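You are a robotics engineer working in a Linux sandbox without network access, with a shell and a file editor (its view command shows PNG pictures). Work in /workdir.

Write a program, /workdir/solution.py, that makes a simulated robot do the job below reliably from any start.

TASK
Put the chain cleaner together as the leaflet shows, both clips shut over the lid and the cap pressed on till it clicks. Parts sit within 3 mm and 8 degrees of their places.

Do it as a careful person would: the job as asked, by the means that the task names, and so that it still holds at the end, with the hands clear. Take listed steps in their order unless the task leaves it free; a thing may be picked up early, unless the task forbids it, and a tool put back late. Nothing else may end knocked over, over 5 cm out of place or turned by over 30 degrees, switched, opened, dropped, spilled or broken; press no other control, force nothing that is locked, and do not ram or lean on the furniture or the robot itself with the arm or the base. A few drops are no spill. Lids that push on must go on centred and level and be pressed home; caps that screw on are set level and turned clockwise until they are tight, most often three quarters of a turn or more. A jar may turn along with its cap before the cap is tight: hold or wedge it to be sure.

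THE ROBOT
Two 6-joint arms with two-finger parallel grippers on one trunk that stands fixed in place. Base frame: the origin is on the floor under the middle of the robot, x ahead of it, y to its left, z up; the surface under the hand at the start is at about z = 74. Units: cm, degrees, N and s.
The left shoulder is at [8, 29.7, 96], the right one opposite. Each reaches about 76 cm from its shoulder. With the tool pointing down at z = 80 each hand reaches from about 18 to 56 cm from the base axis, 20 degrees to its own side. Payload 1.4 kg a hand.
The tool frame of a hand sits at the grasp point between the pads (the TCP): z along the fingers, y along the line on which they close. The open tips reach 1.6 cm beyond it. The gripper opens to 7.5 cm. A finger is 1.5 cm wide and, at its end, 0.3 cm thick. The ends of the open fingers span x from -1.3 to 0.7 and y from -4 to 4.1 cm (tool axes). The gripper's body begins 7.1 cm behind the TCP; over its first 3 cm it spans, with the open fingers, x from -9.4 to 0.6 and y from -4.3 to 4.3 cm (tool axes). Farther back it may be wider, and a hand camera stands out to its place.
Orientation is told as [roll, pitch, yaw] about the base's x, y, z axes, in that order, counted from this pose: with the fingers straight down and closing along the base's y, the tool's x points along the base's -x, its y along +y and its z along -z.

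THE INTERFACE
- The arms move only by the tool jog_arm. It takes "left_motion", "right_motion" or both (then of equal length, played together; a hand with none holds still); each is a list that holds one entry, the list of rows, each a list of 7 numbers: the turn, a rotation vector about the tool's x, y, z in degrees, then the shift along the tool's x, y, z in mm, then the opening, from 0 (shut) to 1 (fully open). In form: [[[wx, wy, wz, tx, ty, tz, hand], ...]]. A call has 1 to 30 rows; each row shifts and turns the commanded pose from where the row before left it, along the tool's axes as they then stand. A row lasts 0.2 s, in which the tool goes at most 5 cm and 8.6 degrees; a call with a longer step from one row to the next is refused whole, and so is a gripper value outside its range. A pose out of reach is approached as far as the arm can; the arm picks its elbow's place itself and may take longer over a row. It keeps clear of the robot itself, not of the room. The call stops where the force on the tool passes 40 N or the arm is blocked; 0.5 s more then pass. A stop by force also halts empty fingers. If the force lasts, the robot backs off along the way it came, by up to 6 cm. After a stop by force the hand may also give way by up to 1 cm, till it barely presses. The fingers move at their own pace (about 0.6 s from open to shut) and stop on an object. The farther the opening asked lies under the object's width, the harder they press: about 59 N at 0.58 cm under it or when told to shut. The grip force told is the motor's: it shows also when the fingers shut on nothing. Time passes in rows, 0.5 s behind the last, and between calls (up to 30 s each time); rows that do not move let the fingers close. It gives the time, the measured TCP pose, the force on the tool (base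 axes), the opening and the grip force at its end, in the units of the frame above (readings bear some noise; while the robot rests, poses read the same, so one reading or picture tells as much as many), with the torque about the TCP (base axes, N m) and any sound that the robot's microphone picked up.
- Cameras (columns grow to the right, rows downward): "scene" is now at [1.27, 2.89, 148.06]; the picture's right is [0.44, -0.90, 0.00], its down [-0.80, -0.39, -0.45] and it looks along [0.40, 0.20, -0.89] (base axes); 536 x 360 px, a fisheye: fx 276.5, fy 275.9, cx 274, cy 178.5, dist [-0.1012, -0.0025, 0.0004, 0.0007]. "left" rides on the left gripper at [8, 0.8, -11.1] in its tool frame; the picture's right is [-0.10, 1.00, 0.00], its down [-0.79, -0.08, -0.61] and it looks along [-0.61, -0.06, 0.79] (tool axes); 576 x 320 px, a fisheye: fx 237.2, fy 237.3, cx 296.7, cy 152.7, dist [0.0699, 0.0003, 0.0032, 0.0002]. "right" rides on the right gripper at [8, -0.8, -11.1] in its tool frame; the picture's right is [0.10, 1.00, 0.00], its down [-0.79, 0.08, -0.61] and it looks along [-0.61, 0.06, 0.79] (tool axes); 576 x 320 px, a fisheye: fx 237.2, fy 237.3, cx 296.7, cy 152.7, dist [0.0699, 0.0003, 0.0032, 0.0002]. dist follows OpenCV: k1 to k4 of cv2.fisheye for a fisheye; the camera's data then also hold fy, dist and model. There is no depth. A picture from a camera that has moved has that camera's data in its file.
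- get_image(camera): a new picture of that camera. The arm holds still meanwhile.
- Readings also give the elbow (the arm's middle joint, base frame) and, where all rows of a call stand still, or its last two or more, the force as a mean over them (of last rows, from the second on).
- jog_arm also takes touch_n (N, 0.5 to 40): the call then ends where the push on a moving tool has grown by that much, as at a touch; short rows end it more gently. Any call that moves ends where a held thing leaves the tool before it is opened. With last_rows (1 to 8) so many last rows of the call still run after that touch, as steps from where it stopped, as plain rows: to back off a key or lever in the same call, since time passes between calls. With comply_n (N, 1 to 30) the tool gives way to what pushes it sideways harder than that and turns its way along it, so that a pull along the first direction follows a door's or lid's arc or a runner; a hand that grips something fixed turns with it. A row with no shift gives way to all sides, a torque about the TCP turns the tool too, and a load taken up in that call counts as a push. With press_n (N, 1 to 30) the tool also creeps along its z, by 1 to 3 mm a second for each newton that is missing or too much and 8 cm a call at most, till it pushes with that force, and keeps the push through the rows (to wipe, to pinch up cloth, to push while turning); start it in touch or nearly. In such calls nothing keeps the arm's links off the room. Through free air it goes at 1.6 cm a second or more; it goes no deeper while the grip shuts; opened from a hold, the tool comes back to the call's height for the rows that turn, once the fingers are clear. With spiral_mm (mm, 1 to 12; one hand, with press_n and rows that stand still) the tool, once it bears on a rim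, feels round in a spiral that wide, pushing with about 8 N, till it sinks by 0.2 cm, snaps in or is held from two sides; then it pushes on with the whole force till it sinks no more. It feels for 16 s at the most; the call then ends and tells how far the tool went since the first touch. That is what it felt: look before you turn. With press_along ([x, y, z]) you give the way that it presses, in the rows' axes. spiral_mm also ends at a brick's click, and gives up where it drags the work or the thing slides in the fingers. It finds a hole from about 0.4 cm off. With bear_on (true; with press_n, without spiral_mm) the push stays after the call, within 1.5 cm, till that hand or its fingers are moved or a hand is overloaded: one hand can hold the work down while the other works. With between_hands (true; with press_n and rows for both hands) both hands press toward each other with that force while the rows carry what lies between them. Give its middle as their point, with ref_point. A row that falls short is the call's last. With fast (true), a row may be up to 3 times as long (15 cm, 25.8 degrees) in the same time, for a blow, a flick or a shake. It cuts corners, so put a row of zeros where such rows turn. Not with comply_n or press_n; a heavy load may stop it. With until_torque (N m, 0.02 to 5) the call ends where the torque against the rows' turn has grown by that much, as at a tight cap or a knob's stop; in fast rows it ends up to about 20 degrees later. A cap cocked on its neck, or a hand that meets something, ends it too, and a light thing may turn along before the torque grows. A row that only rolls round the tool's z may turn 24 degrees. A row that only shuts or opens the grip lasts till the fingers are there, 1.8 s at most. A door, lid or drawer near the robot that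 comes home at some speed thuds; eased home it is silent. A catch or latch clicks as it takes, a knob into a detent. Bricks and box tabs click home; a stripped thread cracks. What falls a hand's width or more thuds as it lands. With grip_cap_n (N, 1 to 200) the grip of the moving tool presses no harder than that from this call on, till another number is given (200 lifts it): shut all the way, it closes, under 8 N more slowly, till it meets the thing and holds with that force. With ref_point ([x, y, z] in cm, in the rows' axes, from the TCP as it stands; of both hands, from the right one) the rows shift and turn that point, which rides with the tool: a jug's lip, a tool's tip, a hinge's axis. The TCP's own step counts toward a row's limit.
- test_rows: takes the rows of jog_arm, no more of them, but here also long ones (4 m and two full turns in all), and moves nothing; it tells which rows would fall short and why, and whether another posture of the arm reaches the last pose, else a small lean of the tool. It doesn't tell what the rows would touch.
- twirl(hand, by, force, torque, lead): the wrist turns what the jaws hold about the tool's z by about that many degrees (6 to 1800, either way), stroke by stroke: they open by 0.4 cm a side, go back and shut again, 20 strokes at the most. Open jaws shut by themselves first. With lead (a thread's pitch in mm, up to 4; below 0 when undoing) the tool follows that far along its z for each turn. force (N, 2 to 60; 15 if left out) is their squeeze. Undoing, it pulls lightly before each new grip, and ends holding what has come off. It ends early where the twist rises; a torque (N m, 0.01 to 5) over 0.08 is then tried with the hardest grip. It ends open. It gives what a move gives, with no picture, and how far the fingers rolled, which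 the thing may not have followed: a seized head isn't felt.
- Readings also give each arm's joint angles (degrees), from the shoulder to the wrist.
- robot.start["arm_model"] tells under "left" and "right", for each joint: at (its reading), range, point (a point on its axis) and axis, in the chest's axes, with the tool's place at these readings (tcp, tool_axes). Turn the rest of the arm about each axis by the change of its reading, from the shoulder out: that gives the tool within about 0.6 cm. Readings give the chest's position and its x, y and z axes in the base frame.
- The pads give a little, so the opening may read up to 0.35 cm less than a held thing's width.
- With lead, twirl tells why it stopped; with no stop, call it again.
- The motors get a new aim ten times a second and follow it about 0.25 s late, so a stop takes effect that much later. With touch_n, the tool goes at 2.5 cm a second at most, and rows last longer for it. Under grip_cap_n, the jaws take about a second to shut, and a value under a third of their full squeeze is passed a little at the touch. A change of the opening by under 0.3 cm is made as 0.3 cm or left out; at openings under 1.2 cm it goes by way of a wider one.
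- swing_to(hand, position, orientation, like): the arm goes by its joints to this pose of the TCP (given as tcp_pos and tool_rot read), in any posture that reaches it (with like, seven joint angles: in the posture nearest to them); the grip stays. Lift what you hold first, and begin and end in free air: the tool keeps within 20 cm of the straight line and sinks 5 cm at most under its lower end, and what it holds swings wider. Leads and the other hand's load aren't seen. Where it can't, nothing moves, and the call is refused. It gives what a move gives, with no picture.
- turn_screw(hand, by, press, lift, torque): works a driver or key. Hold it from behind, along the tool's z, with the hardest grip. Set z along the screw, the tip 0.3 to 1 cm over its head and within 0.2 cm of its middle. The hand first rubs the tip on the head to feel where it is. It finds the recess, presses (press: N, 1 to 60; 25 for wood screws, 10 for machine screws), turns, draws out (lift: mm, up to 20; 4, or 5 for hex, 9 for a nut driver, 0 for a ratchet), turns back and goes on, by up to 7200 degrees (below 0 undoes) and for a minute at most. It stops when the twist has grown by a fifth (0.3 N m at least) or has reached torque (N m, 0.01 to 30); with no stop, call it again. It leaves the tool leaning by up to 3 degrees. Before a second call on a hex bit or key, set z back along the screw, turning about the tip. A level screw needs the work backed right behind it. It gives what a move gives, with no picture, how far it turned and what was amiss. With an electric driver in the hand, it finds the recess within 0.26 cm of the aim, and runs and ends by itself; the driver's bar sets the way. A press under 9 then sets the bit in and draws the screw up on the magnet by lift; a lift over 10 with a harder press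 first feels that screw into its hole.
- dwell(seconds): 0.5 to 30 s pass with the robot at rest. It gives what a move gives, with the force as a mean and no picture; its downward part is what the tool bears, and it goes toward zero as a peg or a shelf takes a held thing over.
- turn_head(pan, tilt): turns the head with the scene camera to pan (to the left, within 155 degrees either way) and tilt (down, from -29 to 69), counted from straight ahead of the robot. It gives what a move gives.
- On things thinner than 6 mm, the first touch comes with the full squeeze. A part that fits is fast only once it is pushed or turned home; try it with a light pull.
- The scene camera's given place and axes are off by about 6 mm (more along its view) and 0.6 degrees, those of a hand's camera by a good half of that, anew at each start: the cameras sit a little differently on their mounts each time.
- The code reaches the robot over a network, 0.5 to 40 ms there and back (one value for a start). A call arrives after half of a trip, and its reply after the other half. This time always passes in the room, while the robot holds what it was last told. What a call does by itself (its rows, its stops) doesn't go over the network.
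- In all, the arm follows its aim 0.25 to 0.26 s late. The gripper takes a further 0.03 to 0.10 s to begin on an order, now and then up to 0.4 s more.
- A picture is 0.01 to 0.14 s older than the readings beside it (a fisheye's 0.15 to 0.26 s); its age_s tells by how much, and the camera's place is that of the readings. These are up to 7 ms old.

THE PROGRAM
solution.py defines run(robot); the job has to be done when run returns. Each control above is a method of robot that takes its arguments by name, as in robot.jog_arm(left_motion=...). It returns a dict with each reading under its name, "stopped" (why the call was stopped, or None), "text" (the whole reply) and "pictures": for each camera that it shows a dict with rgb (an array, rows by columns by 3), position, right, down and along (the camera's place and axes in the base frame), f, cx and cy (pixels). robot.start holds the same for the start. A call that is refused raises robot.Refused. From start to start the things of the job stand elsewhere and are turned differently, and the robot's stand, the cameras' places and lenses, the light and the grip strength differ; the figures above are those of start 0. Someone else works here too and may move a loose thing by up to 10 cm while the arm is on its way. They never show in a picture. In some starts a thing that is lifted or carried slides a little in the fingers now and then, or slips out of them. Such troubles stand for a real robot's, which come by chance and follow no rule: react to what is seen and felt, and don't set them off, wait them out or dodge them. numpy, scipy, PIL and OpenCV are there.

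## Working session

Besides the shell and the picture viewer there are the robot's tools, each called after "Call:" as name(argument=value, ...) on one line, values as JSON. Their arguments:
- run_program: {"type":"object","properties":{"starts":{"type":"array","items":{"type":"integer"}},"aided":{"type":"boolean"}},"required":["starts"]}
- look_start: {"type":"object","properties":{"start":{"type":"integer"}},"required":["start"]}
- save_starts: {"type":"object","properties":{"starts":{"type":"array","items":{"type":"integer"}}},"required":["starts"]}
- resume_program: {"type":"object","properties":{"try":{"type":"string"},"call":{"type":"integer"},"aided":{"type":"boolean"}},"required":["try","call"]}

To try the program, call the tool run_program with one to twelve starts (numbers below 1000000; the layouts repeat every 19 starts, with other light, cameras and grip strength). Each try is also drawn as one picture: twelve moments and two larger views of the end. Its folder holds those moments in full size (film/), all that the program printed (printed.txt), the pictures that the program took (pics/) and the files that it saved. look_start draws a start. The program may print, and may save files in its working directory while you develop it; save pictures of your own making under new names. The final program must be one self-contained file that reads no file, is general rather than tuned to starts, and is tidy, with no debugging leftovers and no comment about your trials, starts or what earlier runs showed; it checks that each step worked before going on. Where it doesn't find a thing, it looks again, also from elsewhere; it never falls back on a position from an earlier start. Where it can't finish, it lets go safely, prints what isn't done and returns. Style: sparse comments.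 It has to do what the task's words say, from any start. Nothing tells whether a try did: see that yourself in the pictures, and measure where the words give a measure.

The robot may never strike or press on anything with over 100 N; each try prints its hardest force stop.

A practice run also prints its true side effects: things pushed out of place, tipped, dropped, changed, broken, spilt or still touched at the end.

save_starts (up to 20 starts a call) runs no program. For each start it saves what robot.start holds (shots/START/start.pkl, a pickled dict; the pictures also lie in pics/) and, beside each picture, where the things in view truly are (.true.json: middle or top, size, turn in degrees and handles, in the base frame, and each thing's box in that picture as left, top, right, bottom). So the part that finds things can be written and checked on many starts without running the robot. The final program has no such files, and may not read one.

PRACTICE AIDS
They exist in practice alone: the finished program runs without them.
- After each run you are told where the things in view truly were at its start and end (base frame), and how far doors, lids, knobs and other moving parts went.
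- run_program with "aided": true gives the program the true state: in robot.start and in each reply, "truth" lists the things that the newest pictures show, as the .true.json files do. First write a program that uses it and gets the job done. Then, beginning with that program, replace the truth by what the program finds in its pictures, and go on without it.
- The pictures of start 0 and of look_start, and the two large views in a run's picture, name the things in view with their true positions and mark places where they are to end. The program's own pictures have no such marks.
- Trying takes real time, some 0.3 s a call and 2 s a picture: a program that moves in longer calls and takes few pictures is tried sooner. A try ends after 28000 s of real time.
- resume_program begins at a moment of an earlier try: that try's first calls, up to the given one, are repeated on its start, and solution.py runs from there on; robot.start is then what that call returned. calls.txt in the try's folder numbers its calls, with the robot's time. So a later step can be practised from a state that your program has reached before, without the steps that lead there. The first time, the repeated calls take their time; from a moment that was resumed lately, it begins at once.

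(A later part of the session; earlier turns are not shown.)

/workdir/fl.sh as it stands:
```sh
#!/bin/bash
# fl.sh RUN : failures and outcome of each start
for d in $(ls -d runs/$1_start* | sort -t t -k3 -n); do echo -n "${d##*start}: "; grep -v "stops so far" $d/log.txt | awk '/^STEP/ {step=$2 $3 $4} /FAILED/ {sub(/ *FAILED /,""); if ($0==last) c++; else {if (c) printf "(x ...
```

Call:
run_program(starts=[45,58,60,61,62,63,64,65,66,67,68,69], aided=true)

```text
start 45: the program ran to its end; ended at 1316 s after 807 calls; force stops 0; side effects: none; picture: runs/041_start45/film.png
truly, at the start (base frame, cm): blue cleaner tub middle [45.2, 4.7, 76.4], turned 102.0 degrees; round magnet middle [39.9, 15.4, 75.1], turned -165.0 degrees; yellow sponge middle [41.0, -8.0, 76.7], turned 75.0 degrees; brush wheel middle [26.4, 12.1, 75.6], turned -150.0 degrees; paddle wheel middle [37.5, 42.9, 75.6], turned 81.0 degrees; brush wheel middle [34.9, 20.1, 75.6], turned -96.0 degrees; clear cleaner lid middle [59.2, 10.5, 75.8], turned -21.0 degrees; black handle middle [43.4, 26.1, 75.1], turned 96.0 degrees; orange filler cap middle [67.7, 3.4, 74.6], turned -136.0 degrees; back orange clip middle [40.0, 4.5, 77.6], turned to 80.0 degrees (shut 0.0, open 80.0); front orange clip middle [47.8, 6.1, 77.6], turned to 80.0 degrees (shut 0.0, open 80.0); twenty-one tooth sprocket middle [55.5, -21.7, 77.7], turned -62.0 degrees; scrap tray middle [25.7, 41.0, 75.1], turned -45.0 degrees; sixteen tooth sprocket middle [63.3, -13.6, 77.7], turned -74.0 degrees; new seal middle [17.1, 44.7, 74.5], turned -45.0 degrees; worn seal middle [22.8, 50.3, 74.5], turned -45.0 degrees
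truly, at the end (base frame, cm): blue cleaner tub middle [37.6, 15.4, 76.4], turned -24.0 degrees; round magnet middle [41.8, 11.3, 75.5], turned 17.0 degrees; yellow sponge middle [43.6, 14.1, 77.1], turned 157.0 degrees; brush wheel middle [33.5, 18.4, 78.1], turned -23.0 degrees; paddle wheel middle [37.1, 16.9, 78.1], turned -23.0 degrees; brush wheel middle [40.6, 15.3, 78.1], turned -23.0 degrees; clear cleaner lid middle [38.1, 16.4, 80.0], turned -23.0 degrees; black handle middle [31.5, 12.0, 75.3], turned -24.0 degrees; orange filler cap middle [38.1, 16.4, 81.8], turned -142.0 degrees; worn seal middle [22.8, 50.3, 74.5], turned -45.0 degrees; scrap tray middle [25.7, 41.0, 75.1], turned -45.0 degrees; leaflet middle [29.7, 72.9, 87.3], turned -45.0 degrees; back orange clip middle [39.9, 18.6, 78.7], turned to 0.0 degrees (shut 0.0, open 80.0); front orange clip middle [37.8, 13.6, 78.7], turned to 0.0 degrees (shut 0.0, open 80.0)
truly, parts that move: back orange clip turns from 0 (shut) to 80 (open) degrees: 80 at the start, -0 to 80.8 on the way, 0 at the end; front orange clip turns from 0 (shut) to 80 (open) degrees: 80 at the start, -0 to 81 on the way, 0 at the end

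start 58: the program ran to its end; ended at 1183 s after 706 calls; force stops 0; side effects: none; picture: runs/041_start58/film.png
truly, at the start (base frame, cm): blue cleaner tub middle [41.3, 4.5, 76.4], turned -72.0 degrees; round magnet middle [47.4, 11.3, 75.1], turned -45.0 degrees; yellow sponge middle [76.6, 20.2, 76.7], turned 49.0 degrees; brush wheel middle [38.8, 41.4, 75.6], turned 32.0 degrees; paddle wheel middle [47.9, 18.5, 75.6], turned 114.0 degrees; brush wheel middle [40.5, 27.7, 75.6], turned -17.0 degrees; clear cleaner lid middle [60.0, 9.4, 75.8], turned -47.0 degrees; black handle middle [22.6, 27.0, 75.1], turned 180.0 degrees; orange filler cap middle [46.8, -8.4, 74.6], turned -160.0 degrees; front orange clip middle [38.8, 2.8, 77.6], turned to 80.0 degrees (shut 0.0, open 80.0); scrap tray middle [25.7, 41.0, 75.1], turned -45.0 degrees; back orange clip middle [46.4, 5.3, 77.6], turned to 80.0 degrees (shut 0.0, open 80.0); twenty-one tooth sprocket middle [55.5, -21.7, 77.7], turned -62.0 degrees; new seal middle [17.1, 44.7, 74.5], turned -45.0 degrees; worn seal middle [22.8, 50.4, 74.5], turned -45.0 degrees; leaflet middle [61.1, 41.4, 87.3], turned -42.0 degrees
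truly, at the end (base frame, cm): blue cleaner tub middle [34.6, 18.6, 76.4], turned -22.0 degrees; round magnet middle [38.9, 14.6, 75.5], turned -68.0 degrees; yellow sponge middle [40.8, 17.5, 77.1], turned -22.0 degrees; brush wheel middle [37.6, 18.6, 78.1], turned -22.0 degrees; paddle wheel middle [34.0, 20.1, 78.1], turned 159.0 degrees; brush wheel middle [30.4, 21.5, 78.1], turned -22.0 degrees; clear cleaner lid middle [35.1, 19.7, 80.0], turned -21.0 degrees; black handle middle [28.6, 15.0, 75.3], turned -22.0 degrees; orange filler cap middle [35.1, 19.7, 81.8], turned -101.0 degrees; scrap tray middle [25.7, 41.0, 75.1], turned -45.0 degrees; worn seal middle [22.8, 50.4, 74.5], turned -45.0 degrees; leaflet middle [29.7, 72.9, 87.3], turned -45.0 degrees; back orange clip middle [36.8, 21.9, 78.7], turned to 0.0 degrees (shut 0.0, open 80.0); front orange clip middle [34.8, 16.8, 78.7], turned to 0.0 degrees (shut 0.0, open 80.0)
truly, parts that move: front orange clip turns from 0 (shut) to 80 (open) degrees: 80 at the start, -0 to 81 on the way, 0 at the end; back orange clip turns from 0 (shut) to 80 (open) degrees: 80 at the start, -0 to 80.9 on the way, 0 at the end

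start 60: the program ran to its end; ended at 1139 s after 632 calls; force stops 0; side effects: none; picture: runs/041_start60/film.png
truly, at the start (base frame, cm): blue cleaner tub middle [37.5, 17.3, 76.4], turned -92.0 degrees; round magnet middle [65.5, -9.4, 75.1], turned 43.0 degrees; yellow sponge middle [56.6, 7.1, 76.7], turned -147.0 degrees; brush wheel middle [53.7, 14.4, 75.6], turned -8.0 degrees; paddle wheel middle [63.5, 23.5, 75.6], turned -155.0 degrees; brush wheel middle [45.9, 9.5, 75.6], turned 25.0 degrees; clear cleaner lid middle [57.0, -5.8, 75.8], turned -109.0 degrees; black handle middle [54.7, 27.0, 75.1], turned -160.0 degrees; orange filler cap middle [28.0, 2.1, 74.6], turned -135.0 degrees; twenty-one tooth sprocket middle [28.9, -19.6, 77.7], turned -107.0 degrees; front orange clip middle [34.6, 16.5, 77.6], turned to 80.0 degrees (shut 0.0, open 80.0); back orange clip middle [42.6, 16.2, 77.6], turned to 80.0 degrees (shut 0.0, open 80.0); sixteen tooth sprocket middle [40.1, -19.4, 77.7], turned -119.0 degrees; nineteen tooth sprocket middle [28.5, -31.0, 77.7], turned -104.0 degrees; thirteen tooth sprocket middle [49.5, -20.2, 77.7], turned -112.0 degrees; fifteen tooth sprocket middle [39.1, -29.4, 77.7], turned -83.0 degrees
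truly, at the end (base frame, cm): blue cleaner tub middle [35.2, 18.5, 76.4], turned -20.0 degrees; round magnet middle [39.5, 14.7, 75.5], turned 3.0 degrees; yellow sponge middle [41.3, 17.5, 77.1], turned 160.0 degrees; brush wheel middle [30.9, 21.3, 78.1], turned -20.0 degrees; paddle wheel middle [34.5, 19.9, 78.1], turned 160.0 degrees; brush wheel middle [38.2, 18.6, 78.1], turned -20.0 degrees; clear cleaner lid middle [35.5, 19.6, 80.0], turned 160.0 degrees; black handle middle [29.3, 14.7, 75.3], turned -20.0 degrees; orange filler cap middle [35.5, 19.6, 81.8], turned -108.0 degrees; seventeen tooth sprocket middle [28.3, -41.2, 77.7], turned -68.0 degrees; blue spacer middle [27.3, -50.7, 77.1], turned -90.0 degrees; nineteen tooth sprocket middle [28.5, -31.0, 77.7], turned -104.0 degrees; blue spacer middle [33.7, -50.7, 77.1], turned -90.0 degrees; fourteen tooth sprocket middle [38.5, -39.6, 77.7], turned -74.0 degrees; blue spacer middle [40.1, -50.7, 77.1], turned -90.0 degrees; spacer board middle [33.7, -57.0, 75.7], turned -90.0 degrees
truly, parts that move: front orange clip turns from 0 (shut) to 80 (open) degrees: 80 at the start, -0 to 81 on the way, 0 at the end; back orange clip turns from 0 (shut) to 80 (open) degrees: 80 at the start, -0 to 81.8 on the way, 0 at the end

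start 61: the program ran to its end; ended at 1301 s after 706 calls; force stops 0; side effects: none; picture: runs/041_start61/film.png
truly, at the start (base frame, cm): blue cleaner tub middle [55.2, 32.0, 76.4], turned -112.0 degrees; round magnet middle [43.4, 17.2, 75.1], turned -96.0 degrees; yellow sponge middle [38.6, 14.2, 76.7], turned 91.0 degrees; brush wheel middle [71.9, 46.9, 75.6], turned 99.0 degrees; paddle wheel middle [51.4, 11.8, 75.6], turned -33.0 degrees; brush wheel middle [37.2, 39.5, 75.6], turned 131.0 degrees; clear cleaner lid middle [60.8, 10.0, 75.8], turned 80.0 degrees; black handle middle [41.0, 32.0, 75.1], turned 94.0 degrees; orange filler cap middle [62.7, -5.1, 74.6], turned 130.0 degrees; twenty-one tooth sprocket middle [28.9, -9.6, 77.7], turned -107.0 degrees; sixteen tooth sprocket middle [40.1, -9.4, 77.7], turned -119.0 degrees; nineteen tooth sprocket middle [28.5, -21.0, 77.7], turned -104.0 degrees; fifteen tooth sprocket middle [39.1, -19.4, 77.7], turned -83.0 degrees; sprocket board middle [38.7, -20.0, 76.0], turned -90.0 degrees; thirteen tooth sprocket middle [49.5, -10.2, 77.7], turned -112.0 degrees; twelve tooth sprocket middle [48.7, -19.8, 77.7], turned -121.0 degrees
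truly, at the end (base frame, cm): blue cleaner tub middle [39.0, 22.0, 76.4], turned -14.0 degrees; round magnet middle [43.8, 18.6, 75.5], turned 174.0 degrees; yellow sponge middle [45.1, 21.6, 77.1], turned 166.0 degrees; brush wheel middle [41.9, 22.4, 78.1], turned -14.0 degrees; paddle wheel middle [38.2, 23.4, 78.1], turned -14.0 degrees; brush wheel middle [34.4, 24.3, 78.1], turned 166.0 degrees; clear cleaner lid middle [39.3, 23.1, 80.1], turned 166.0 degrees; black handle middle [33.5, 17.7, 75.3], turned -14.0 degrees; orange filler cap middle [39.3, 23.1, 81.8], turned -171.0 degrees; blue spacer middle [27.3, -40.7, 77.1], turned -90.0 degrees; blue spacer middle [33.7, -40.7, 77.1], turned -90.0 degrees; seventeen tooth sprocket middle [28.3, -31.2, 77.7], turned -68.0 degrees; spacer board middle [33.7, -47.0, 75.7], turned -90.0 degrees; blue spacer middle [40.1, -40.7, 77.1], turned -90.0 degrees; fourteen tooth sprocket middle [38.5, -29.6, 77.7], turned -74.0 degrees; nineteen tooth sprocket middle [28.5, -21.0, 77.7], turned -104.0 degrees
truly, parts that move: front orange clip turns from 0 (shut) to 80 (open) degrees: 80 at the start, -0 to 82.2 on the way, 0 at the end; back orange clip turns from 0 (shut) to 80 (open) degrees: 80 at the start, -0 to 81 on the way, 0 at the end

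start 62: the program ran to its end; ended at 1411 s after 762 calls; force stops 0; side effects: none; picture: runs/041_start62/film.png
truly, at the start (base frame, cm): blue cleaner tub middle [53.1, 7.5, 76.4], turned 166.0 degrees; round magnet middle [58.9, -11.3, 75.1], turned -148.0 degrees; yellow sponge middle [55.9, -2.5, 76.7], turned 148.0 degrees; brush wheel middle [45.5, -2.9, 75.6], turned -119.0 degrees; paddle wheel middle [39.8, 3.9, 75.6], turned -178.0 degrees; brush wheel middle [39.0, 20.8, 75.6], turned 177.0 degrees; clear cleaner lid middle [31.1, -9.4, 75.8], turned 53.0 degrees; black handle middle [48.8, 22.4, 75.1], turned -30.0 degrees; orange filler cap middle [40.9, 12.6, 74.6], turned -45.0 degrees; sixteen tooth sprocket middle [35.1, -24.4, 77.7], turned -119.0 degrees; twenty-one tooth sprocket middle [23.9, -24.6, 77.7], turned -107.0 degrees; thirteen tooth sprocket middle [44.5, -25.2, 77.7], turned -112.0 degrees; front orange clip middle [52.9, 10.5, 77.6], turned to 80.0 degrees (shut 0.0, open 80.0); fifteen tooth sprocket middle [34.1, -34.4, 77.7], turned -83.0 degrees; back orange clip middle [51.0, 2.7, 77.6], turned to 80.0 degrees (shut 0.0, open 80.0); nineteen tooth sprocket middle [23.5, -36.0, 77.7], turned -104.0 degrees
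truly, at the end (base frame, cm): blue cleaner tub middle [36.8, 31.1, 76.4], turned 2.0 degrees; round magnet middle [41.7, 19.8, 75.1], turned -173.0 degrees; yellow sponge middle [42.9, 32.5, 77.1], turned -178.0 degrees; brush wheel middle [31.8, 32.0, 78.1], turned 2.0 degrees; paddle wheel middle [35.6, 32.2, 78.1], turned -178.0 degrees; brush wheel middle [39.5, 32.3, 78.1], turned -178.0 degrees; clear cleaner lid middle [36.7, 32.2, 80.0], turned -177.0 degrees; black handle middle [32.8, 25.3, 75.3], turned 2.0 degrees; orange filler cap middle [36.7, 32.2, 81.8], turned -108.0 degrees; seventeen tooth sprocket middle [23.3, -46.2, 77.7], turned -68.0 degrees; nineteen tooth sprocket middle [23.5, -36.0, 77.7], turned -104.0 degrees; blue spacer middle [22.3, -55.7, 77.1], turned -90.0 degrees; fourteen tooth sprocket middle [33.5, -44.6, 77.7], turned -74.0 degrees; blue spacer middle [28.7, -55.7, 77.1], turned -90.0 degrees; fifteen tooth sprocket middle [34.1, -34.4, 77.7], turned -83.0 degrees; back orange clip middle [37.5, 34.9, 78.7], turned to 0.0 degrees (shut 0.0, open 80.0)
truly, parts that move: front orange clip turns from 0 (shut) to 80 (open) degrees: 80 at the start, -0 to 95 on the way, 0 at the end; back orange clip turns from 0 (shut) to 80 (open) degrees: 80 at the start, -0 to 95 on the way, 0 at the end

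start 63: the program ran to its end; ended at 978 s after 568 calls; force stops 0; side effects: none; picture: runs/041_start63/film.png
truly, at the start (base frame, cm): blue cleaner tub middle [34.2, 16.2, 76.4], turned 18.0 degrees; round magnet middle [28.5, 5.0, 75.1], turned 82.0 degrees; yellow sponge middle [55.9, 1.6, 76.7], turned 162.0 degrees; brush wheel middle [58.7, 18.0, 75.6], turned -52.0 degrees; paddle wheel middle [45.2, 2.3, 75.6], turned -16.0 degrees; brush wheel middle [36.4, 30.8, 75.6], turned -4.0 degrees; clear cleaner lid middle [53.8, -7.3, 75.8], turned 0.0 degrees; black handle middle [45.6, 23.3, 75.1], turned -3.0 degrees; orange filler cap middle [36.4, 7.6, 74.6], turned -137.0 degrees; back orange clip middle [33.5, 21.3, 77.6], turned to 80.0 degrees (shut 0.0, open 80.0); front orange clip middle [35.9, 13.7, 77.6], turned to 80.0 degrees (shut 0.0, open 80.0); twenty-one tooth sprocket middle [23.9, -24.6, 77.7], turned -107.0 degrees; sixteen tooth sprocket middle [35.1, -24.4, 77.7], turned -119.0 degrees; scrap tray middle [47.2, 40.8, 75.1], turned -90.0 degrees; thirteen tooth sprocket middle [44.5, -25.2, 77.7], turned -112.0 degrees; fifteen tooth sprocket middle [34.1, -34.4, 77.7], turned -83.0 degrees
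truly, at the end (base frame, cm): blue cleaner tub middle [34.5, 18.5, 76.4], turned -20.0 degrees; round magnet middle [38.9, 14.6, 75.5], turned 3.0 degrees; yellow sponge middle [40.7, 17.5, 77.1], turned 159.0 degrees; brush wheel middle [30.2, 21.2, 78.1], turned -20.0 degrees; paddle wheel middle [33.9, 19.9, 78.1], turned -20.0 degrees; brush wheel middle [37.5, 18.6, 78.1], turned -20.0 degrees; clear cleaner lid middle [34.9, 19.6, 80.0], turned -20.0 degrees; black handle middle [28.6, 14.8, 75.3], turned -20.0 degrees; orange filler cap middle [34.9, 19.6, 81.8], turned -122.0 degrees; seventeen tooth sprocket middle [23.3, -46.2, 77.7], turned -68.0 degrees; nineteen tooth sprocket middle [23.5, -36.0, 77.7], turned -104.0 degrees; blue spacer middle [22.3, -55.7, 77.1], turned -90.0 degrees; fourteen tooth sprocket middle [33.5, -44.6, 77.7], turned -74.0 degrees; blue spacer middle [28.7, -55.7, 77.1], turned -90.0 degrees; fifteen tooth sprocket middle [34.1, -34.4, 77.7], turned -83.0 degrees; blue spacer middle [35.1, -55.7, 77.1], turned -90.0 degrees
truly, parts that move: back orange clip turns from 0 (shut) to 80 (open) degrees: 80 at the start, 0 to 80.6 on the way, 0 at the end; front orange clip turns from 0 (shut) to 80 (open) degrees: 80 at the start, -0 to 80.7 on the way, 0 at the end

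start 64: the program ran to its end; ended at 1209 s after 708 calls; force stops 0; side effects: none; picture: runs/041_start64/film.png
truly, at the start (base frame, cm): blue cleaner tub middle [45.2, 4.7, 76.4], turned 102.0 degrees; round magnet middle [39.9, 15.4, 75.1], turned -165.0 degrees; yellow sponge middle [41.0, -8.0, 76.7], turned 75.0 degrees; brush wheel middle [26.4, 12.1, 75.6], turned -150.0 degrees; paddle wheel middle [37.5, 42.9, 75.6], turned 81.0 degrees; brush wheel middle [34.9, 20.1, 75.6], turned -96.0 degrees; clear cleaner lid middle [59.2, 10.5, 75.8], turned -21.0 degrees; black handle middle [43.4, 26.1, 75.1], turned 96.0 degrees; orange filler cap middle [67.7, 3.4, 74.6], turned -136.0 degrees; back orange clip middle [40.0, 4.5, 77.6], turned to 80.0 degrees (shut 0.0, open 80.0); front orange clip middle [47.8, 6.1, 77.6], turned to 80.0 degrees (shut 0.0, open 80.0); scrap tray middle [25.7, 41.0, 75.1], turned -45.0 degrees; new seal middle [17.1, 44.7, 74.5], turned -45.0 degrees; twenty-one tooth sprocket middle [55.5, -21.7, 77.7], turned -62.0 degrees; leaflet middle [68.3, 32.2, 87.3], turned -37.0 degrees; worn seal middle [22.8, 50.4, 74.5], turned -45.0 degrees
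truly, at the end (base frame, cm): blue cleaner tub middle [38.8, 22.9, 76.4], turned -11.0 degrees; round magnet middle [43.8, 19.8, 75.5], turned 137.0 degrees; yellow sponge middle [45.0, 22.9, 77.1], turned 169.0 degrees; brush wheel middle [34.2, 25.0, 78.1], turned 169.0 degrees; paddle wheel middle [38.0, 24.2, 78.1], turned -11.0 degrees; brush wheel middle [41.8, 23.5, 78.1], turned -11.0 degrees; clear cleaner lid middle [39.1, 24.0, 80.0], turned -11.0 degrees; black handle middle [33.6, 18.3, 75.3], turned -11.0 degrees; orange filler cap middle [39.1, 24.0, 81.8], turned -133.0 degrees; worn seal middle [22.8, 50.4, 74.5], turned -45.0 degrees; scrap tray middle [25.7, 41.0, 75.1], turned -45.0 degrees; leaflet middle [29.7, 72.9, 87.3], turned -45.0 degrees; back orange clip middle [40.4, 26.5, 78.7], turned to 0.0 degrees (shut 0.0, open 80.0); front orange clip middle [39.4, 21.2, 78.7], turned to 0.0 degrees (shut 0.0, open 80.0)
truly, parts that move: back orange clip turns from 0 (shut) to 80 (open) degrees: 80 at the start, -0 to 80.9 on the way, 0 at the end; front orange clip turns from 0 (shut) to 80 (open) degrees: 80 at the start, -0 to 81.4 on the way, 0 at the end

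start 65: the program ran to its end; ended at 996 s after 558 calls; force stops 0; side effects: none; picture: runs/041_start65/film.png
truly, at the start (base frame, cm): blue cleaner tub middle [43.6, 22.6, 76.4], turned 37.0 degrees; round magnet middle [48.8, 37.9, 75.1], turned 29.0 degrees; yellow sponge middle [31.4, 20.9, 76.7], turned -167.0 degrees; brush wheel middle [36.5, 42.3, 75.6], turned -109.0 degrees; paddle wheel middle [60.0, 34.1, 75.6], turned 136.0 degrees; brush wheel middle [61.9, 23.0, 75.6], turned 24.0 degrees; clear cleaner lid middle [54.5, 5.5, 75.8], turned 83.0 degrees; black handle middle [58.2, 17.0, 75.1], turned -93.0 degrees; orange filler cap middle [63.6, 8.8, 74.6], turned -144.0 degrees; blue spacer middle [27.3, -40.7, 77.1], turned -90.0 degrees; blue spacer middle [33.7, -40.7, 77.1], turned -90.0 degrees; seventeen tooth sprocket middle [28.3, -31.2, 77.7], turned -68.0 degrees; blue spacer middle [40.1, -40.7, 77.1], turned -90.0 degrees; fourteen tooth sprocket middle [38.5, -29.6, 77.7], turned -74.0 degrees; spacer board middle [33.7, -47.0, 75.7], turned -90.0 degrees; nineteen tooth sprocket middle [28.5, -21.0, 77.7], turned -104.0 degrees
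truly, at the end (base frame, cm): blue cleaner tub middle [34.5, 18.7, 76.4], turned -21.0 degrees; round magnet middle [38.9, 14.7, 75.5], turned -41.0 degrees; yellow sponge middle [40.6, 17.6, 77.1], turned 158.0 degrees; brush wheel middle [37.5, 18.8, 78.1], turned 159.0 degrees; paddle wheel middle [33.9, 20.2, 78.1], turned 159.0 degrees; brush wheel middle [30.3, 21.6, 78.1], turned -21.0 degrees; clear cleaner lid middle [35.0, 19.8, 80.0], turned 159.0 degrees; black handle middle [28.5, 15.1, 75.3], turned -22.0 degrees; orange filler cap middle [35.0, 19.8, 81.8], turned -149.0 degrees; blue spacer middle [27.3, -40.7, 77.1], turned -90.0 degrees; blue spacer middle [33.7, -40.7, 77.1], turned -90.0 degrees; seventeen tooth sprocket middle [28.3, -31.2, 77.7], turned -68.0 degrees; spacer board middle [33.7, -47.0, 75.7], turned -90.0 degrees; blue spacer middle [40.1, -40.7, 77.1], turned -90.0 degrees; fourteen tooth sprocket middle [38.5, -29.6, 77.7], turned -74.0 degrees; nineteen tooth sprocket middle [28.5, -21.0, 77.7], turned -104.0 degrees
truly, parts that move: back orange clip turns from 0 (shut) to 80 (open) degrees: 80 at the start, -0 to 80.6 on the way, 0 at the end; front orange clip turns from 0 (shut) to 80 (open) degrees: 80 at the start, -0 to 80.7 on the way, 0 at the end

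start 66: the program ran to its end; ended at 1221 s after 702 calls; force stops 0; side effects: none; picture: runs/041_start66/film.png
truly, at the start (base frame, cm): blue cleaner tub middle [49.6, 12.7, 76.4], turned 2.0 degrees; round magnet middle [57.0, -6.3, 75.1], turned -21.0 degrees; yellow sponge middle [39.0, 22.1, 76.7], turned -114.0 degrees; brush wheel middle [69.7, 25.5, 75.6], turned -2.0 degrees; paddle wheel middle [49.0, -9.7, 75.6], turned 146.0 degrees; brush wheel middle [65.7, 12.4, 75.6], turned 68.0 degrees; clear cleaner lid middle [68.9, -2.9, 75.8], turned -94.0 degrees; black handle middle [49.6, 29.9, 75.1], turned -98.0 degrees; orange filler cap middle [60.7, -18.0, 74.6], turned -96.0 degrees; seventeen tooth sprocket middle [33.3, -46.2, 77.7], turned -68.0 degrees; nineteen tooth sprocket middle [33.5, -36.0, 77.7], turned -104.0 degrees; blue spacer middle [32.3, -55.7, 77.1], turned -90.0 degrees; fourteen tooth sprocket middle [43.5, -44.6, 77.7], turned -74.0 degrees; blue spacer middle [38.7, -55.7, 77.1], turned -90.0 degrees; back orange clip middle [50.3, 17.8, 77.6], turned to 80.0 degrees (shut 0.0, open 80.0); fifteen tooth sprocket middle [44.1, -34.4, 77.7], turned -83.0 degrees
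truly, at the end (base frame, cm): blue cleaner tub middle [36.6, 13.0, 76.4], turned -28.0 degrees; round magnet middle [40.4, 8.5, 75.5], turned -80.0 degrees; yellow sponge middle [42.5, 11.2, 77.1], turned 152.0 degrees; brush wheel middle [39.5, 12.7, 78.1], turned -28.0 degrees; paddle wheel middle [36.1, 14.5, 78.1], turned 152.0 degrees; brush wheel middle [32.7, 16.3, 78.1], turned 152.0 degrees; clear cleaner lid middle [37.1, 14.0, 80.0], turned -28.0 degrees; black handle middle [30.2, 10.1, 75.3], turned -28.0 degrees; orange filler cap middle [37.1, 14.0, 81.8], turned -26.0 degrees; seventeen tooth sprocket middle [33.3, -46.2, 77.7], turned -68.0 degrees; nineteen tooth sprocket middle [33.5, -36.0, 77.7], turned -104.0 degrees; blue spacer middle [32.3, -55.7, 77.1], turned -90.0 degrees; blue spacer middle [38.7, -55.7, 77.1], turned -90.0 degrees; fourteen tooth sprocket middle [43.5, -44.6, 77.7], turned -74.0 degrees; twenty-one tooth sprocket middle [33.9, -24.6, 77.7], turned -107.0 degrees; fifteen tooth sprocket middle [44.1, -34.4, 77.7], turned -83.0 degrees
truly, parts that move: back orange clip turns from 0 (shut) to 80 (open) degrees: 80 at the start, -0 to 80.7 on the way, 0 at the end; front orange clip turns from 0 (shut) to 80 (open) degrees: 80 at the start, -0 to 80.8 on the way, 0 at the end

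start 67: the program ran to its end; ended at 1201 s after 717 calls; force stops 0; side effects: none; picture: runs/041_start67/film.png
truly, at the start (base frame, cm): blue cleaner tub middle [52.5, 26.0, 76.4], turned 153.0 degrees; round magnet middle [49.9, 13.2, 75.1], turned 53.0 degrees; yellow sponge middle [41.6, -4.2, 76.7], turned 53.0 degrees; brush wheel middle [44.6, 10.3, 75.6], turned 7.0 degrees; paddle wheel middle [27.8, 7.8, 75.6], turned -83.0 degrees; brush wheel middle [60.3, 4.8, 75.6], turned -97.0 degrees; clear cleaner lid middle [70.2, 8.2, 75.8], turned -41.0 degrees; black handle middle [37.9, 30.3, 75.1], turned 153.0 degrees; orange filler cap middle [46.9, -13.3, 74.6], turned -49.0 degrees; back orange clip middle [49.4, 21.8, 77.6], turned to 80.0 degrees (shut 0.0, open 80.0); front orange clip middle [53.0, 28.9, 77.6], turned to 80.0 degrees (shut 0.0, open 80.0); scrap tray middle [25.7, 41.0, 75.1], turned -45.0 degrees; new seal middle [17.1, 44.7, 74.5], turned -45.0 degrees; worn seal middle [22.8, 50.4, 74.5], turned -45.0 degrees; twenty-one tooth sprocket middle [55.5, -21.7, 77.7], turned -62.0 degrees; leaflet middle [64.8, 40.6, 87.3], turned -43.0 degrees
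truly, at the end (base frame, cm): blue cleaner tub middle [33.1, 18.4, 76.4], turned -23.0 degrees; round magnet middle [37.4, 14.3, 75.5], turned -117.0 degrees; yellow sponge middle [39.1, 17.1, 77.1], turned -22.0 degrees; brush wheel middle [36.1, 18.4, 78.1], turned -23.0 degrees; paddle wheel middle [32.5, 19.9, 78.1], turned -23.0 degrees; brush wheel middle [29.0, 21.3, 78.1], turned -23.0 degrees; clear cleaner lid middle [33.5, 19.4, 80.0], turned -22.0 degrees; black handle middle [27.0, 14.9, 75.3], turned -23.0 degrees; orange filler cap middle [33.5, 19.4, 81.8], turned 18.0 degrees; worn seal middle [22.8, 50.4, 74.5], turned -45.0 degrees; scrap tray middle [25.7, 41.0, 75.1], turned -45.0 degrees; leaflet middle [29.7, 72.9, 87.3], turned -45.0 degrees; back orange clip middle [35.4, 21.6, 78.7], turned to 0.0 degrees (shut 0.0, open 80.0); front orange clip middle [33.3, 16.6, 78.7], turned to 0.0 degrees (shut 0.0, open 80.0)
truly, parts that move: back orange clip turns from 0 (shut) to 80 (open) degrees: 80 at the start, -0 to 81.1 on the way, 0 at the end; front orange clip turns from 0 (shut) to 80 (open) degrees: 80 at the start, -0 to 81.1 on the way, 0 at the end

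start 68: the program ran to its end; ended at 1042 s after 681 calls; force stops 0; side effects: none; picture: runs/041_start68/film.png
truly, at the start (base frame, cm): blue cleaner tub middle [51.0, 8.8, 76.4], turned 80.0 degrees; round magnet middle [41.9, -1.0, 75.1], turned -62.0 degrees; yellow sponge middle [30.5, 14.0, 76.7], turned 75.0 degrees; brush wheel middle [39.6, 28.6, 75.6], turned 177.0 degrees; paddle wheel middle [62.5, 15.6, 75.6], turned 162.0 degrees; brush wheel middle [57.6, -9.8, 75.6], turned -15.0 degrees; clear cleaner lid middle [37.1, -12.0, 75.8], turned 14.0 degrees; black handle middle [47.3, 28.8, 75.1], turned -149.0 degrees; orange filler cap middle [48.3, -13.6, 74.6], turned -113.0 degrees; sixteen tooth sprocket middle [35.1, -24.4, 77.7], turned -119.0 degrees; twenty-one tooth sprocket middle [23.9, -24.6, 77.7], turned -107.0 degrees; back orange clip middle [46.1, 10.5, 77.6], turned to 80.0 degrees (shut 0.0, open 80.0); thirteen tooth sprocket middle [44.5, -25.2, 77.7], turned -112.0 degrees; front orange clip middle [54.0, 9.2, 77.6], turned to 80.0 degrees (shut 0.0, open 80.0); fifteen tooth sprocket middle [34.1, -34.4, 77.7], turned -83.0 degrees; nineteen tooth sprocket middle [23.5, -36.0, 77.7], turned -104.0 degrees
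truly, at the end (base frame, cm): blue cleaner tub middle [34.9, 17.3, 76.4], turned -23.0 degrees; round magnet middle [39.1, 13.2, 75.5], turned 166.0 degrees; yellow sponge middle [40.9, 16.0, 77.1], turned 157.0 degrees; brush wheel middle [37.9, 17.3, 78.1], turned 157.0 degrees; paddle wheel middle [34.4, 18.8, 78.1], turned 157.0 degrees; brush wheel middle [30.8, 20.3, 78.1], turned -23.0 degrees; clear cleaner lid middle [35.3, 18.4, 80.0], turned -23.0 degrees; black handle middle [28.8, 13.8, 75.3], turned -23.0 degrees; orange filler cap middle [35.3, 18.4, 81.8], turned -43.0 degrees; seventeen tooth sprocket middle [23.3, -46.2, 77.7], turned -68.0 degrees; nineteen tooth sprocket middle [23.5, -36.0, 77.7], turned -104.0 degrees; blue spacer middle [22.3, -55.7, 77.1], turned -90.0 degrees; fourteen tooth sprocket middle [33.5, -44.6, 77.7], turned -74.0 degrees; blue spacer middle [28.7, -55.7, 77.1], turned -90.0 degrees; fifteen tooth sprocket middle [34.1, -34.4, 77.7], turned -83.0 degrees; blue spacer middle [35.1, -55.7, 77.1], turned -90.0 degrees
truly, parts that move: back orange clip turns from 0 (shut) to 80 (open) degrees: 80 at the start, -0 to 80.8 on the way, 0 at the end; front orange clip turns from 0 (shut) to 80 (open) degrees: 80 at the start, -0 to 80.9 on the way, 0 at the end

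start 69: the program ran to its end; ended at 1151 s after 649 calls; force stops 0; side effects: none; picture: runs/041_start69/film.png
truly, at the start (base frame, cm): blue cleaner tub middle [47.9, -5.1, 76.4], turned -97.0 degrees; round magnet middle [45.6, -16.3, 75.1], turned 14.0 degrees; yellow sponge middle [56.0, 0.0, 76.7], turned -42.0 degrees; brush wheel middle [29.5, -3.6, 75.6], turned -150.0 degrees; paddle wheel middle [47.9, 15.0, 75.6], turned -22.0 degrees; brush wheel middle [38.2, 2.0, 75.6], turned 122.0 degrees; clear cleaner lid middle [54.2, -27.7, 75.8], turned -99.0 degrees; black handle middle [54.4, 14.8, 75.1], turned 6.0 degrees; orange filler cap middle [44.9, -22.5, 74.6], turned 19.0 degrees; sixteen tooth sprocket middle [35.1, -39.4, 77.7], turned -119.0 degrees; thirteen tooth sprocket middle [44.5, -40.2, 77.7], turned -112.0 degrees; twenty-one tooth sprocket middle [23.9, -39.6, 77.7], turned -107.0 degrees; front orange clip middle [45.0, -5.6, 77.6], turned to 80.0 degrees (shut 0.0, open 80.0); back orange clip middle [52.9, -6.5, 77.6], turned to 80.0 degrees (shut 0.0, open 80.0); new seal middle [43.7, 34.5, 74.5], turned -90.0 degrees; fifteen tooth sprocket middle [34.1, -49.4, 77.7], turned -83.0 degrees
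truly, at the end (base frame, cm): blue cleaner tub middle [35.4, 16.3, 76.4], turned -24.0 degrees; round magnet middle [39.5, 12.1, 75.5], turned -96.0 degrees; yellow sponge middle [41.5, 14.8, 77.1], turned -24.0 degrees; brush wheel middle [38.4, 16.1, 78.1], turned 156.0 degrees; paddle wheel middle [34.8, 17.8, 78.1], turned -24.0 degrees; brush wheel middle [31.3, 19.4, 78.1], turned 156.0 degrees; clear cleaner lid middle [35.8, 17.3, 80.0], turned 156.0 degrees; black handle middle [29.2, 12.9, 75.3], turned -24.0 degrees; orange filler cap middle [35.8, 17.3, 81.8], turned 54.0 degrees; twenty-one tooth sprocket middle [23.9, -39.6, 77.7], turned -107.0 degrees; nineteen tooth sprocket middle [23.5, -51.0, 77.7], turned -104.0 degrees; fifteen tooth sprocket middle [34.1, -49.4, 77.7], turned -83.0 degrees; sixteen tooth sprocket middle [35.1, -39.4, 77.7], turned -119.0 degrees; seventeen tooth sprocket middle [23.3, -61.2, 77.7], turned -68.0 degrees; sprocket board middle [33.7, -50.0, 76.0], turned -90.0 degrees; fourteen tooth sprocket middle [33.5, -59.6, 77.7], turned -74.0 degrees
truly, parts that move: front orange clip turns from 0 (shut) to 80 (open) degrees: 80 at the start, -0 to 81.1 on the way, 0 at the end; back orange clip turns from 0 (shut) to 80 (open) degrees: 80 at the start, -0 to 80.9 on the way, 0 at the end
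```

```bash
cd /workdir && ./fl.sh 041 | sed 's/left arm stopped: stopped in row . (left hand): //g; s/; commanded pose is now measured one//g' | cut -c1-300; grep -v "stops so far\|identify\|checkpoint\|  view\|  route" runs/041_start62/log.txt | awk '/took magnet/ {n++} n>=2' | head -44 | cut -c1-150
```

```text
45: ; handle has moved | ALL DONE | cpu 224 wall 1621 calls 759
58: ; something lies under sponge | ALL DONE | cpu 189 wall 1532 calls 706
60: ; magnet has moved; right arm stopped: stopped in row 9 (right hand): held thing left tool | ALL DONE | cpu 187 wall 1474 calls 632
61:  | ALL DONE | cpu 234 wall 1590 calls 706
62: ; held thing left tool; tub is not where it was; something lies under tub(x2) | ALL DONE | cpu 227 wall 1735 calls 762
63: ; paddle has moved | ALL DONE | cpu 165 wall 1308 calls 552
64: ; left arm stopped: stopped in row 26 (left hand): arm was blocked; arm was blocked (forearm on something outside); arm was blocked(x2) | ALL DONE | cpu 191 wall 1485 calls 708
65:  | ALL DONE | cpu 173 wall 1317 calls 550
66: ; paddle has moved | ALL DONE | cpu 217 wall 1525 calls 670
67: ; paddle has moved | ALL DONE | cpu 205 wall 1564 calls 717
68: ; magnet is not where it was; right arm stopped: out of reach | ALL DONE | cpu 180 wall 1387 calls 681
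69:  | ALL DONE | cpu 190 wall 1447 calls 649
    took magnet width 1.44 40.7
      [152] l magnet 0.81 err [-2.  -3.7 -0. ] 0.0
      [154] l magnet 0.84 err [-1.6 -3.9  0. ] 0.0
      [156] l magnet 0.81 tub 0.65 rel.err [ 0.3 22.4  0.3] 179.5 true [-109.5   71.    54.5] y21 t1
      [162] l magnet 0.84 tub 0.65 rel.err [ 0.3 22.4  0.5] 179.5 true [-109.5   71.    54.5] y21 t1
      [163] r magnet 0.77 tub 0.63 rel.err [ 0.4 22.5  0.8] 179.4 true [-109.5   71.    54.5] y21 t1
      [165] l magnet 0.81 tub 0.63 rel.err [ 0.2 22.9  1.1] 179.4 true [-109.5   71.    29.5] y21 t1
      [166] r magnet 0.75 tub 0.65 rel.err [ 0.2 22.8  0.9] 179.3 true [-109.5   71.    29.5] y21 t1
      [168] l tub 0.41 err [ -6.8 -24.7  -0. ] -179.3
      [169] r magnet 0.62 tub 0.67 rel.err [ 0.3 22.9  0.8] 179.3 true [-113.7   62.7   14.5] y21 t1
      [171] l magnet 0.77 tub 0.39 rel.err [ 0.2 22.2  0.8] 179.3 true [-112.2   65.2   12.5] y21 t2
      [172] r magnet 0.76 tub 0.67 rel.err [ 0.2 22.2  0.8] 179.3 true [-112.2   65.2   12.5] y21 t2
    HOP magnet 0 0 [0. 0. 0.] [ 0.5 -0.7  0.6] -5.3
      [174] l tub 0.39 err [ -7.2 -25.3  -0. ] -179.3
      [175] r magnet 0.39 tub 0.77 rel.err [ 0.1 22.8  0.8] 179.3 true [-111.2   65.4    4.5] y21 t2
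    IN? -5.2
    DOWN 0 0.53 2.2 [0.1, -0.5, -0.1]
      [177] l tub 0.39 err [ -6.8 -25.4   0. ] -179.4
      [178] r tub 0.73 err [ -6.7 -25.3   0. ] -179.4
    DOWN 1 -0.07 1.6 [1.2, 0.1, -0.7]
      [181] l magnet 0.79 tub 0.47 rel.err [ 0.6 23.7  2.7] 179.2 true [-110.    64.7   -3.5] y21 t0
      [182] r magnet 0.74 tub 0.66 rel.err [ 0.5 22.9  0.6] 179.2 true [-110.    64.7   -3.5] y21 t0
    SEATED magnet [-0.1  0.6 -2.9] 1.1 1.2
STEP fit ('sponge',) 0
  move sponge left 0.5 [29.   3.5] -60
      [188] l sponge 0.83 err [-0.3 -3.3  0. ] 0.7
      [190] l sponge 0.78 brush 1 0.42 err [ 0.2 -3.   0. ] 0.8
      [192] l sponge 0.74 brush 1 0.31 err [ 0.1 -3.3  0. ] 0.6
    took sponge width 2.28 9.0
      [196] l sponge 0.86 err [ 0.4 -3.3 -0. ] 0.4
      [198] l sponge 0.87 err [ 0.5 -2.1  0.1] 0.4
      [200] l sponge 0.91 err [-0.5 -8.4  1.3] 0.0
    set down 0.15 0.3
      [205] l sponge 0.91 paddle 0.63 err [-0.8 -6.2 -0. ] -0.0
      [207] l sponge 0.94 tub 0.00 paddle 0.73 err [-0.9 -5.6  0. ] -0.1
      [209] l sponge 0.92 tub 0.00 paddle 0.75 err [-1.5 -5.7  0. ] -0.1
      [211] l sponge 0.87 tub 0.00 paddle 0.73 err [-1.3 -5.5  0. ] -0.2
    took sponge width 2.17 11.2
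      [214] l sponge 0.82 err [-1.7 -5.7 -0.2] -0.1
      [216] l sponge 0.78 err [-1.8 -6.3 -0.4] -0.3
      [218] l sponge 0.73 tub 0.00 rel.err [-42.3  64.2  -0. ] -178.9 true [-160.8   44.5   74.5] y-1 t1
      [223] l sponge 0.75 tub 0.00 rel.err [-42.2  64.2  -0. ] -178.8 true [-160.8   44.5   74.5] y-1 t1
      [224] r sponge 0.63 tub 0.08 rel.err [-42.1  64.4  -0.1] -178.9 true [-160.8   44.5   74.5] y-1 t1
  FAILED the tub is not where it was
```

```bash
cd /workdir && grep -n "identify tub\|\] [lr] tub\|FAILED\|  move " runs/041_start62/log.txt | head -32 | cut -c1-130; sed -n 1,38p src/c_models.py
```

```text
6:      identify tub [52.7  7.9] -28 0.48 1.09 
7:      identify tub [52.9  7. ] 162 0.45 1.37 
8:      identify tub [52.5  7.9] -18 0.45 0.86 
25:      [16] r tub 0.89 sponge 0.91 err [ 5. -5. -0.] 0.1
32:      [19] l tub 0.86 brush 1 0.72 lid 0.87 err [ 2.  -2.1 -0. ] 0.3
47:      [44] r tub 0.90 sponge 0.95 brush 1 0.82 paddle 0.70 lid 0.92 cap 0.82 err [ 2.1 -4.  -0. ] 0.3
52:  move brush 2 left 0.0 [31.5 53.5] 60
62:  move tub left 0.5 [36.5 26. ] -90
63:      [74] l tub 0.83 sponge 0.89 brush 1 0.61 err [ 0.2 -3.6 -0. ] 0.8
64:      [76] l tub 0.85 sponge 0.91 brush 1 0.58 err [-0.2 -3.2 -0. ] 0.7
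65:      [78] l tub 0.88 sponge 0.91 brush 1 0.48 err [-0.7 -3.1 -0. ] 0.7
67:      [81] l tub 0.88 err [-0.4 -2.2  0.1] 0.9
69:  FAILED the left arm stopped: stopped in row 7 (left hand): the held thing left the tool; the commanded pose is now the measur
75:      identify tub [49.7  7.3] -12 0.59 1.18 
76:  move tub left 0.1 [36.8 23.4] -12
78:      [90] l tub 0.68 sponge 0.75 brush 1 0.75 paddle 0.74 err [ -5.5 -24.1  -0. ] -179.8
79:      [92] l tub 0.71 sponge 0.79 brush 1 0.71 err [ -5.5 -24.1  -0. ] -179.8
80:      [94] l tub 0.76 sponge 0.65 brush 1 0.68 err [ -5.5 -24.   -0. ] -179.8
82:      [102] l tub 0.80 err [ -6.1 -24.6  -0.1] -179.8
83:      [104] l tub 0.80 err [ -5.3 -23.4  -0.3] -179.7
84:      [106] l tub 0.83 err [ -4.8 -24.5   2.1] -179.4
86:      [113] l tub 0.60 handle 0.78 err [ -7.1 -25.5   0. ] -179.6
87:  move magnet right 0.8 [31.5  6. ] 150
110:      [168] l tub 0.41 err [ -6.8 -24.7  -0. ] -179.3
115:      [174] l tub 0.39 err [ -7.2 -25.3  -0. ] -179.3
119:      [177] l tub 0.39 err [ -6.8 -25.4   0. ] -179.4
120:      [178] r tub 0.73 err [ -6.7 -25.3   0. ] -179.4
127:  move sponge left 0.5 [29.   3.5] -60
148:      identify tub [34.  27.5] 168 0.57 1.4 
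149:      identify tub [33.  28.5] -18 0.56 1.14 
150:  FAILED the tub is not where it was
157:  move tub left 0.0 [36.5 23.5] 60


# The tub's x points to the sponge's end; the cup and the handle's slot are on its -y wall.
RIM = 4.8
NOTCHES = (-5.0, -1.1, 2.8)
CUP = (5.5, -3.27)
SLOT = -4.2
HINGE = (0.8, 2.7, 3.4)


def tub_model():
    pieces = [box(-7.5, 7.5, -2.2, 2.2, 0, 0.3), box(4.68, 5.02, -2.1, 2.1, 0, 3.6)] + tube(0.87, 1.16, 1.38, (*CUP, 0))
    xs = [-7.5] + [x + s * 0.37 for x in NOTCHES for s in (-1, 1)] + [7.5]
    for s in (-1, 1):
        pieces += [box(-7.5, 7.5, s * 1.9, s * 2.2, 0, 3.8), box(s * 7.2, s * 7.5, -2.2, 2.2, 0, 3.71),
                   box(SLOT + s * 0.95, SLOT + s * 1.25, -2.98, -2.1, 0, 2.52),
                   box(SLOT + s * 0.5, SLOT + s * 1.25, -2.98, -2.7, 0, 2.52)]
        pieces += [box(xs[i], xs[i + 1], s * 1.9, s * 2.2, 3.7, RIM) for i in (0, 2, 4, 6)]
        for k in (-1, 1):
            pieces += [box(s * 7.2, s * 7.5, k * 0.74, k * 2.2, 3.6, RIM),
                       box(HINGE[0] + s * 1.17, HINGE[0] + s * 1.44, k * 2.1, k * 2.82, 3.15, 3.6)]
    return [Solid("blue", pieces)]


def finger_model(side):
    def plate(*outline):
        return np.array([[x, side * y, z] for x, z in outline
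                         for y in (np.interp(z, (-5.5, 1.6), (0.34, -0.03)), np.interp(z, (-5.5, -1, 1.6), (2.62, 0.79, 0.33)))])

    pieces = [plate((0.55, 1.6), (-0.53, 1.6), (-3.09, -1), (0.575, -1)), plate((0.575, -1), (-3.09, -1), (-9.4, -5.5), (0.62, -5.5)),
              plate((-5, -2), (-9.6, -3.8), (-9.6, -5.5), (-5, -5.5)), box(-9.6, 0.6, side * 0.34, side * 2.62, -7, -5.5)]
    return [Solid("grey", pieces, keep=lambda p: (p[:, 2] > -5.2) & (p[:, 0] > -3.7))]


def drum(radius, half):
    return lathe([(radius, -half), (radius, half)], axis=1, n=24 if radius > 1 else 16)
```

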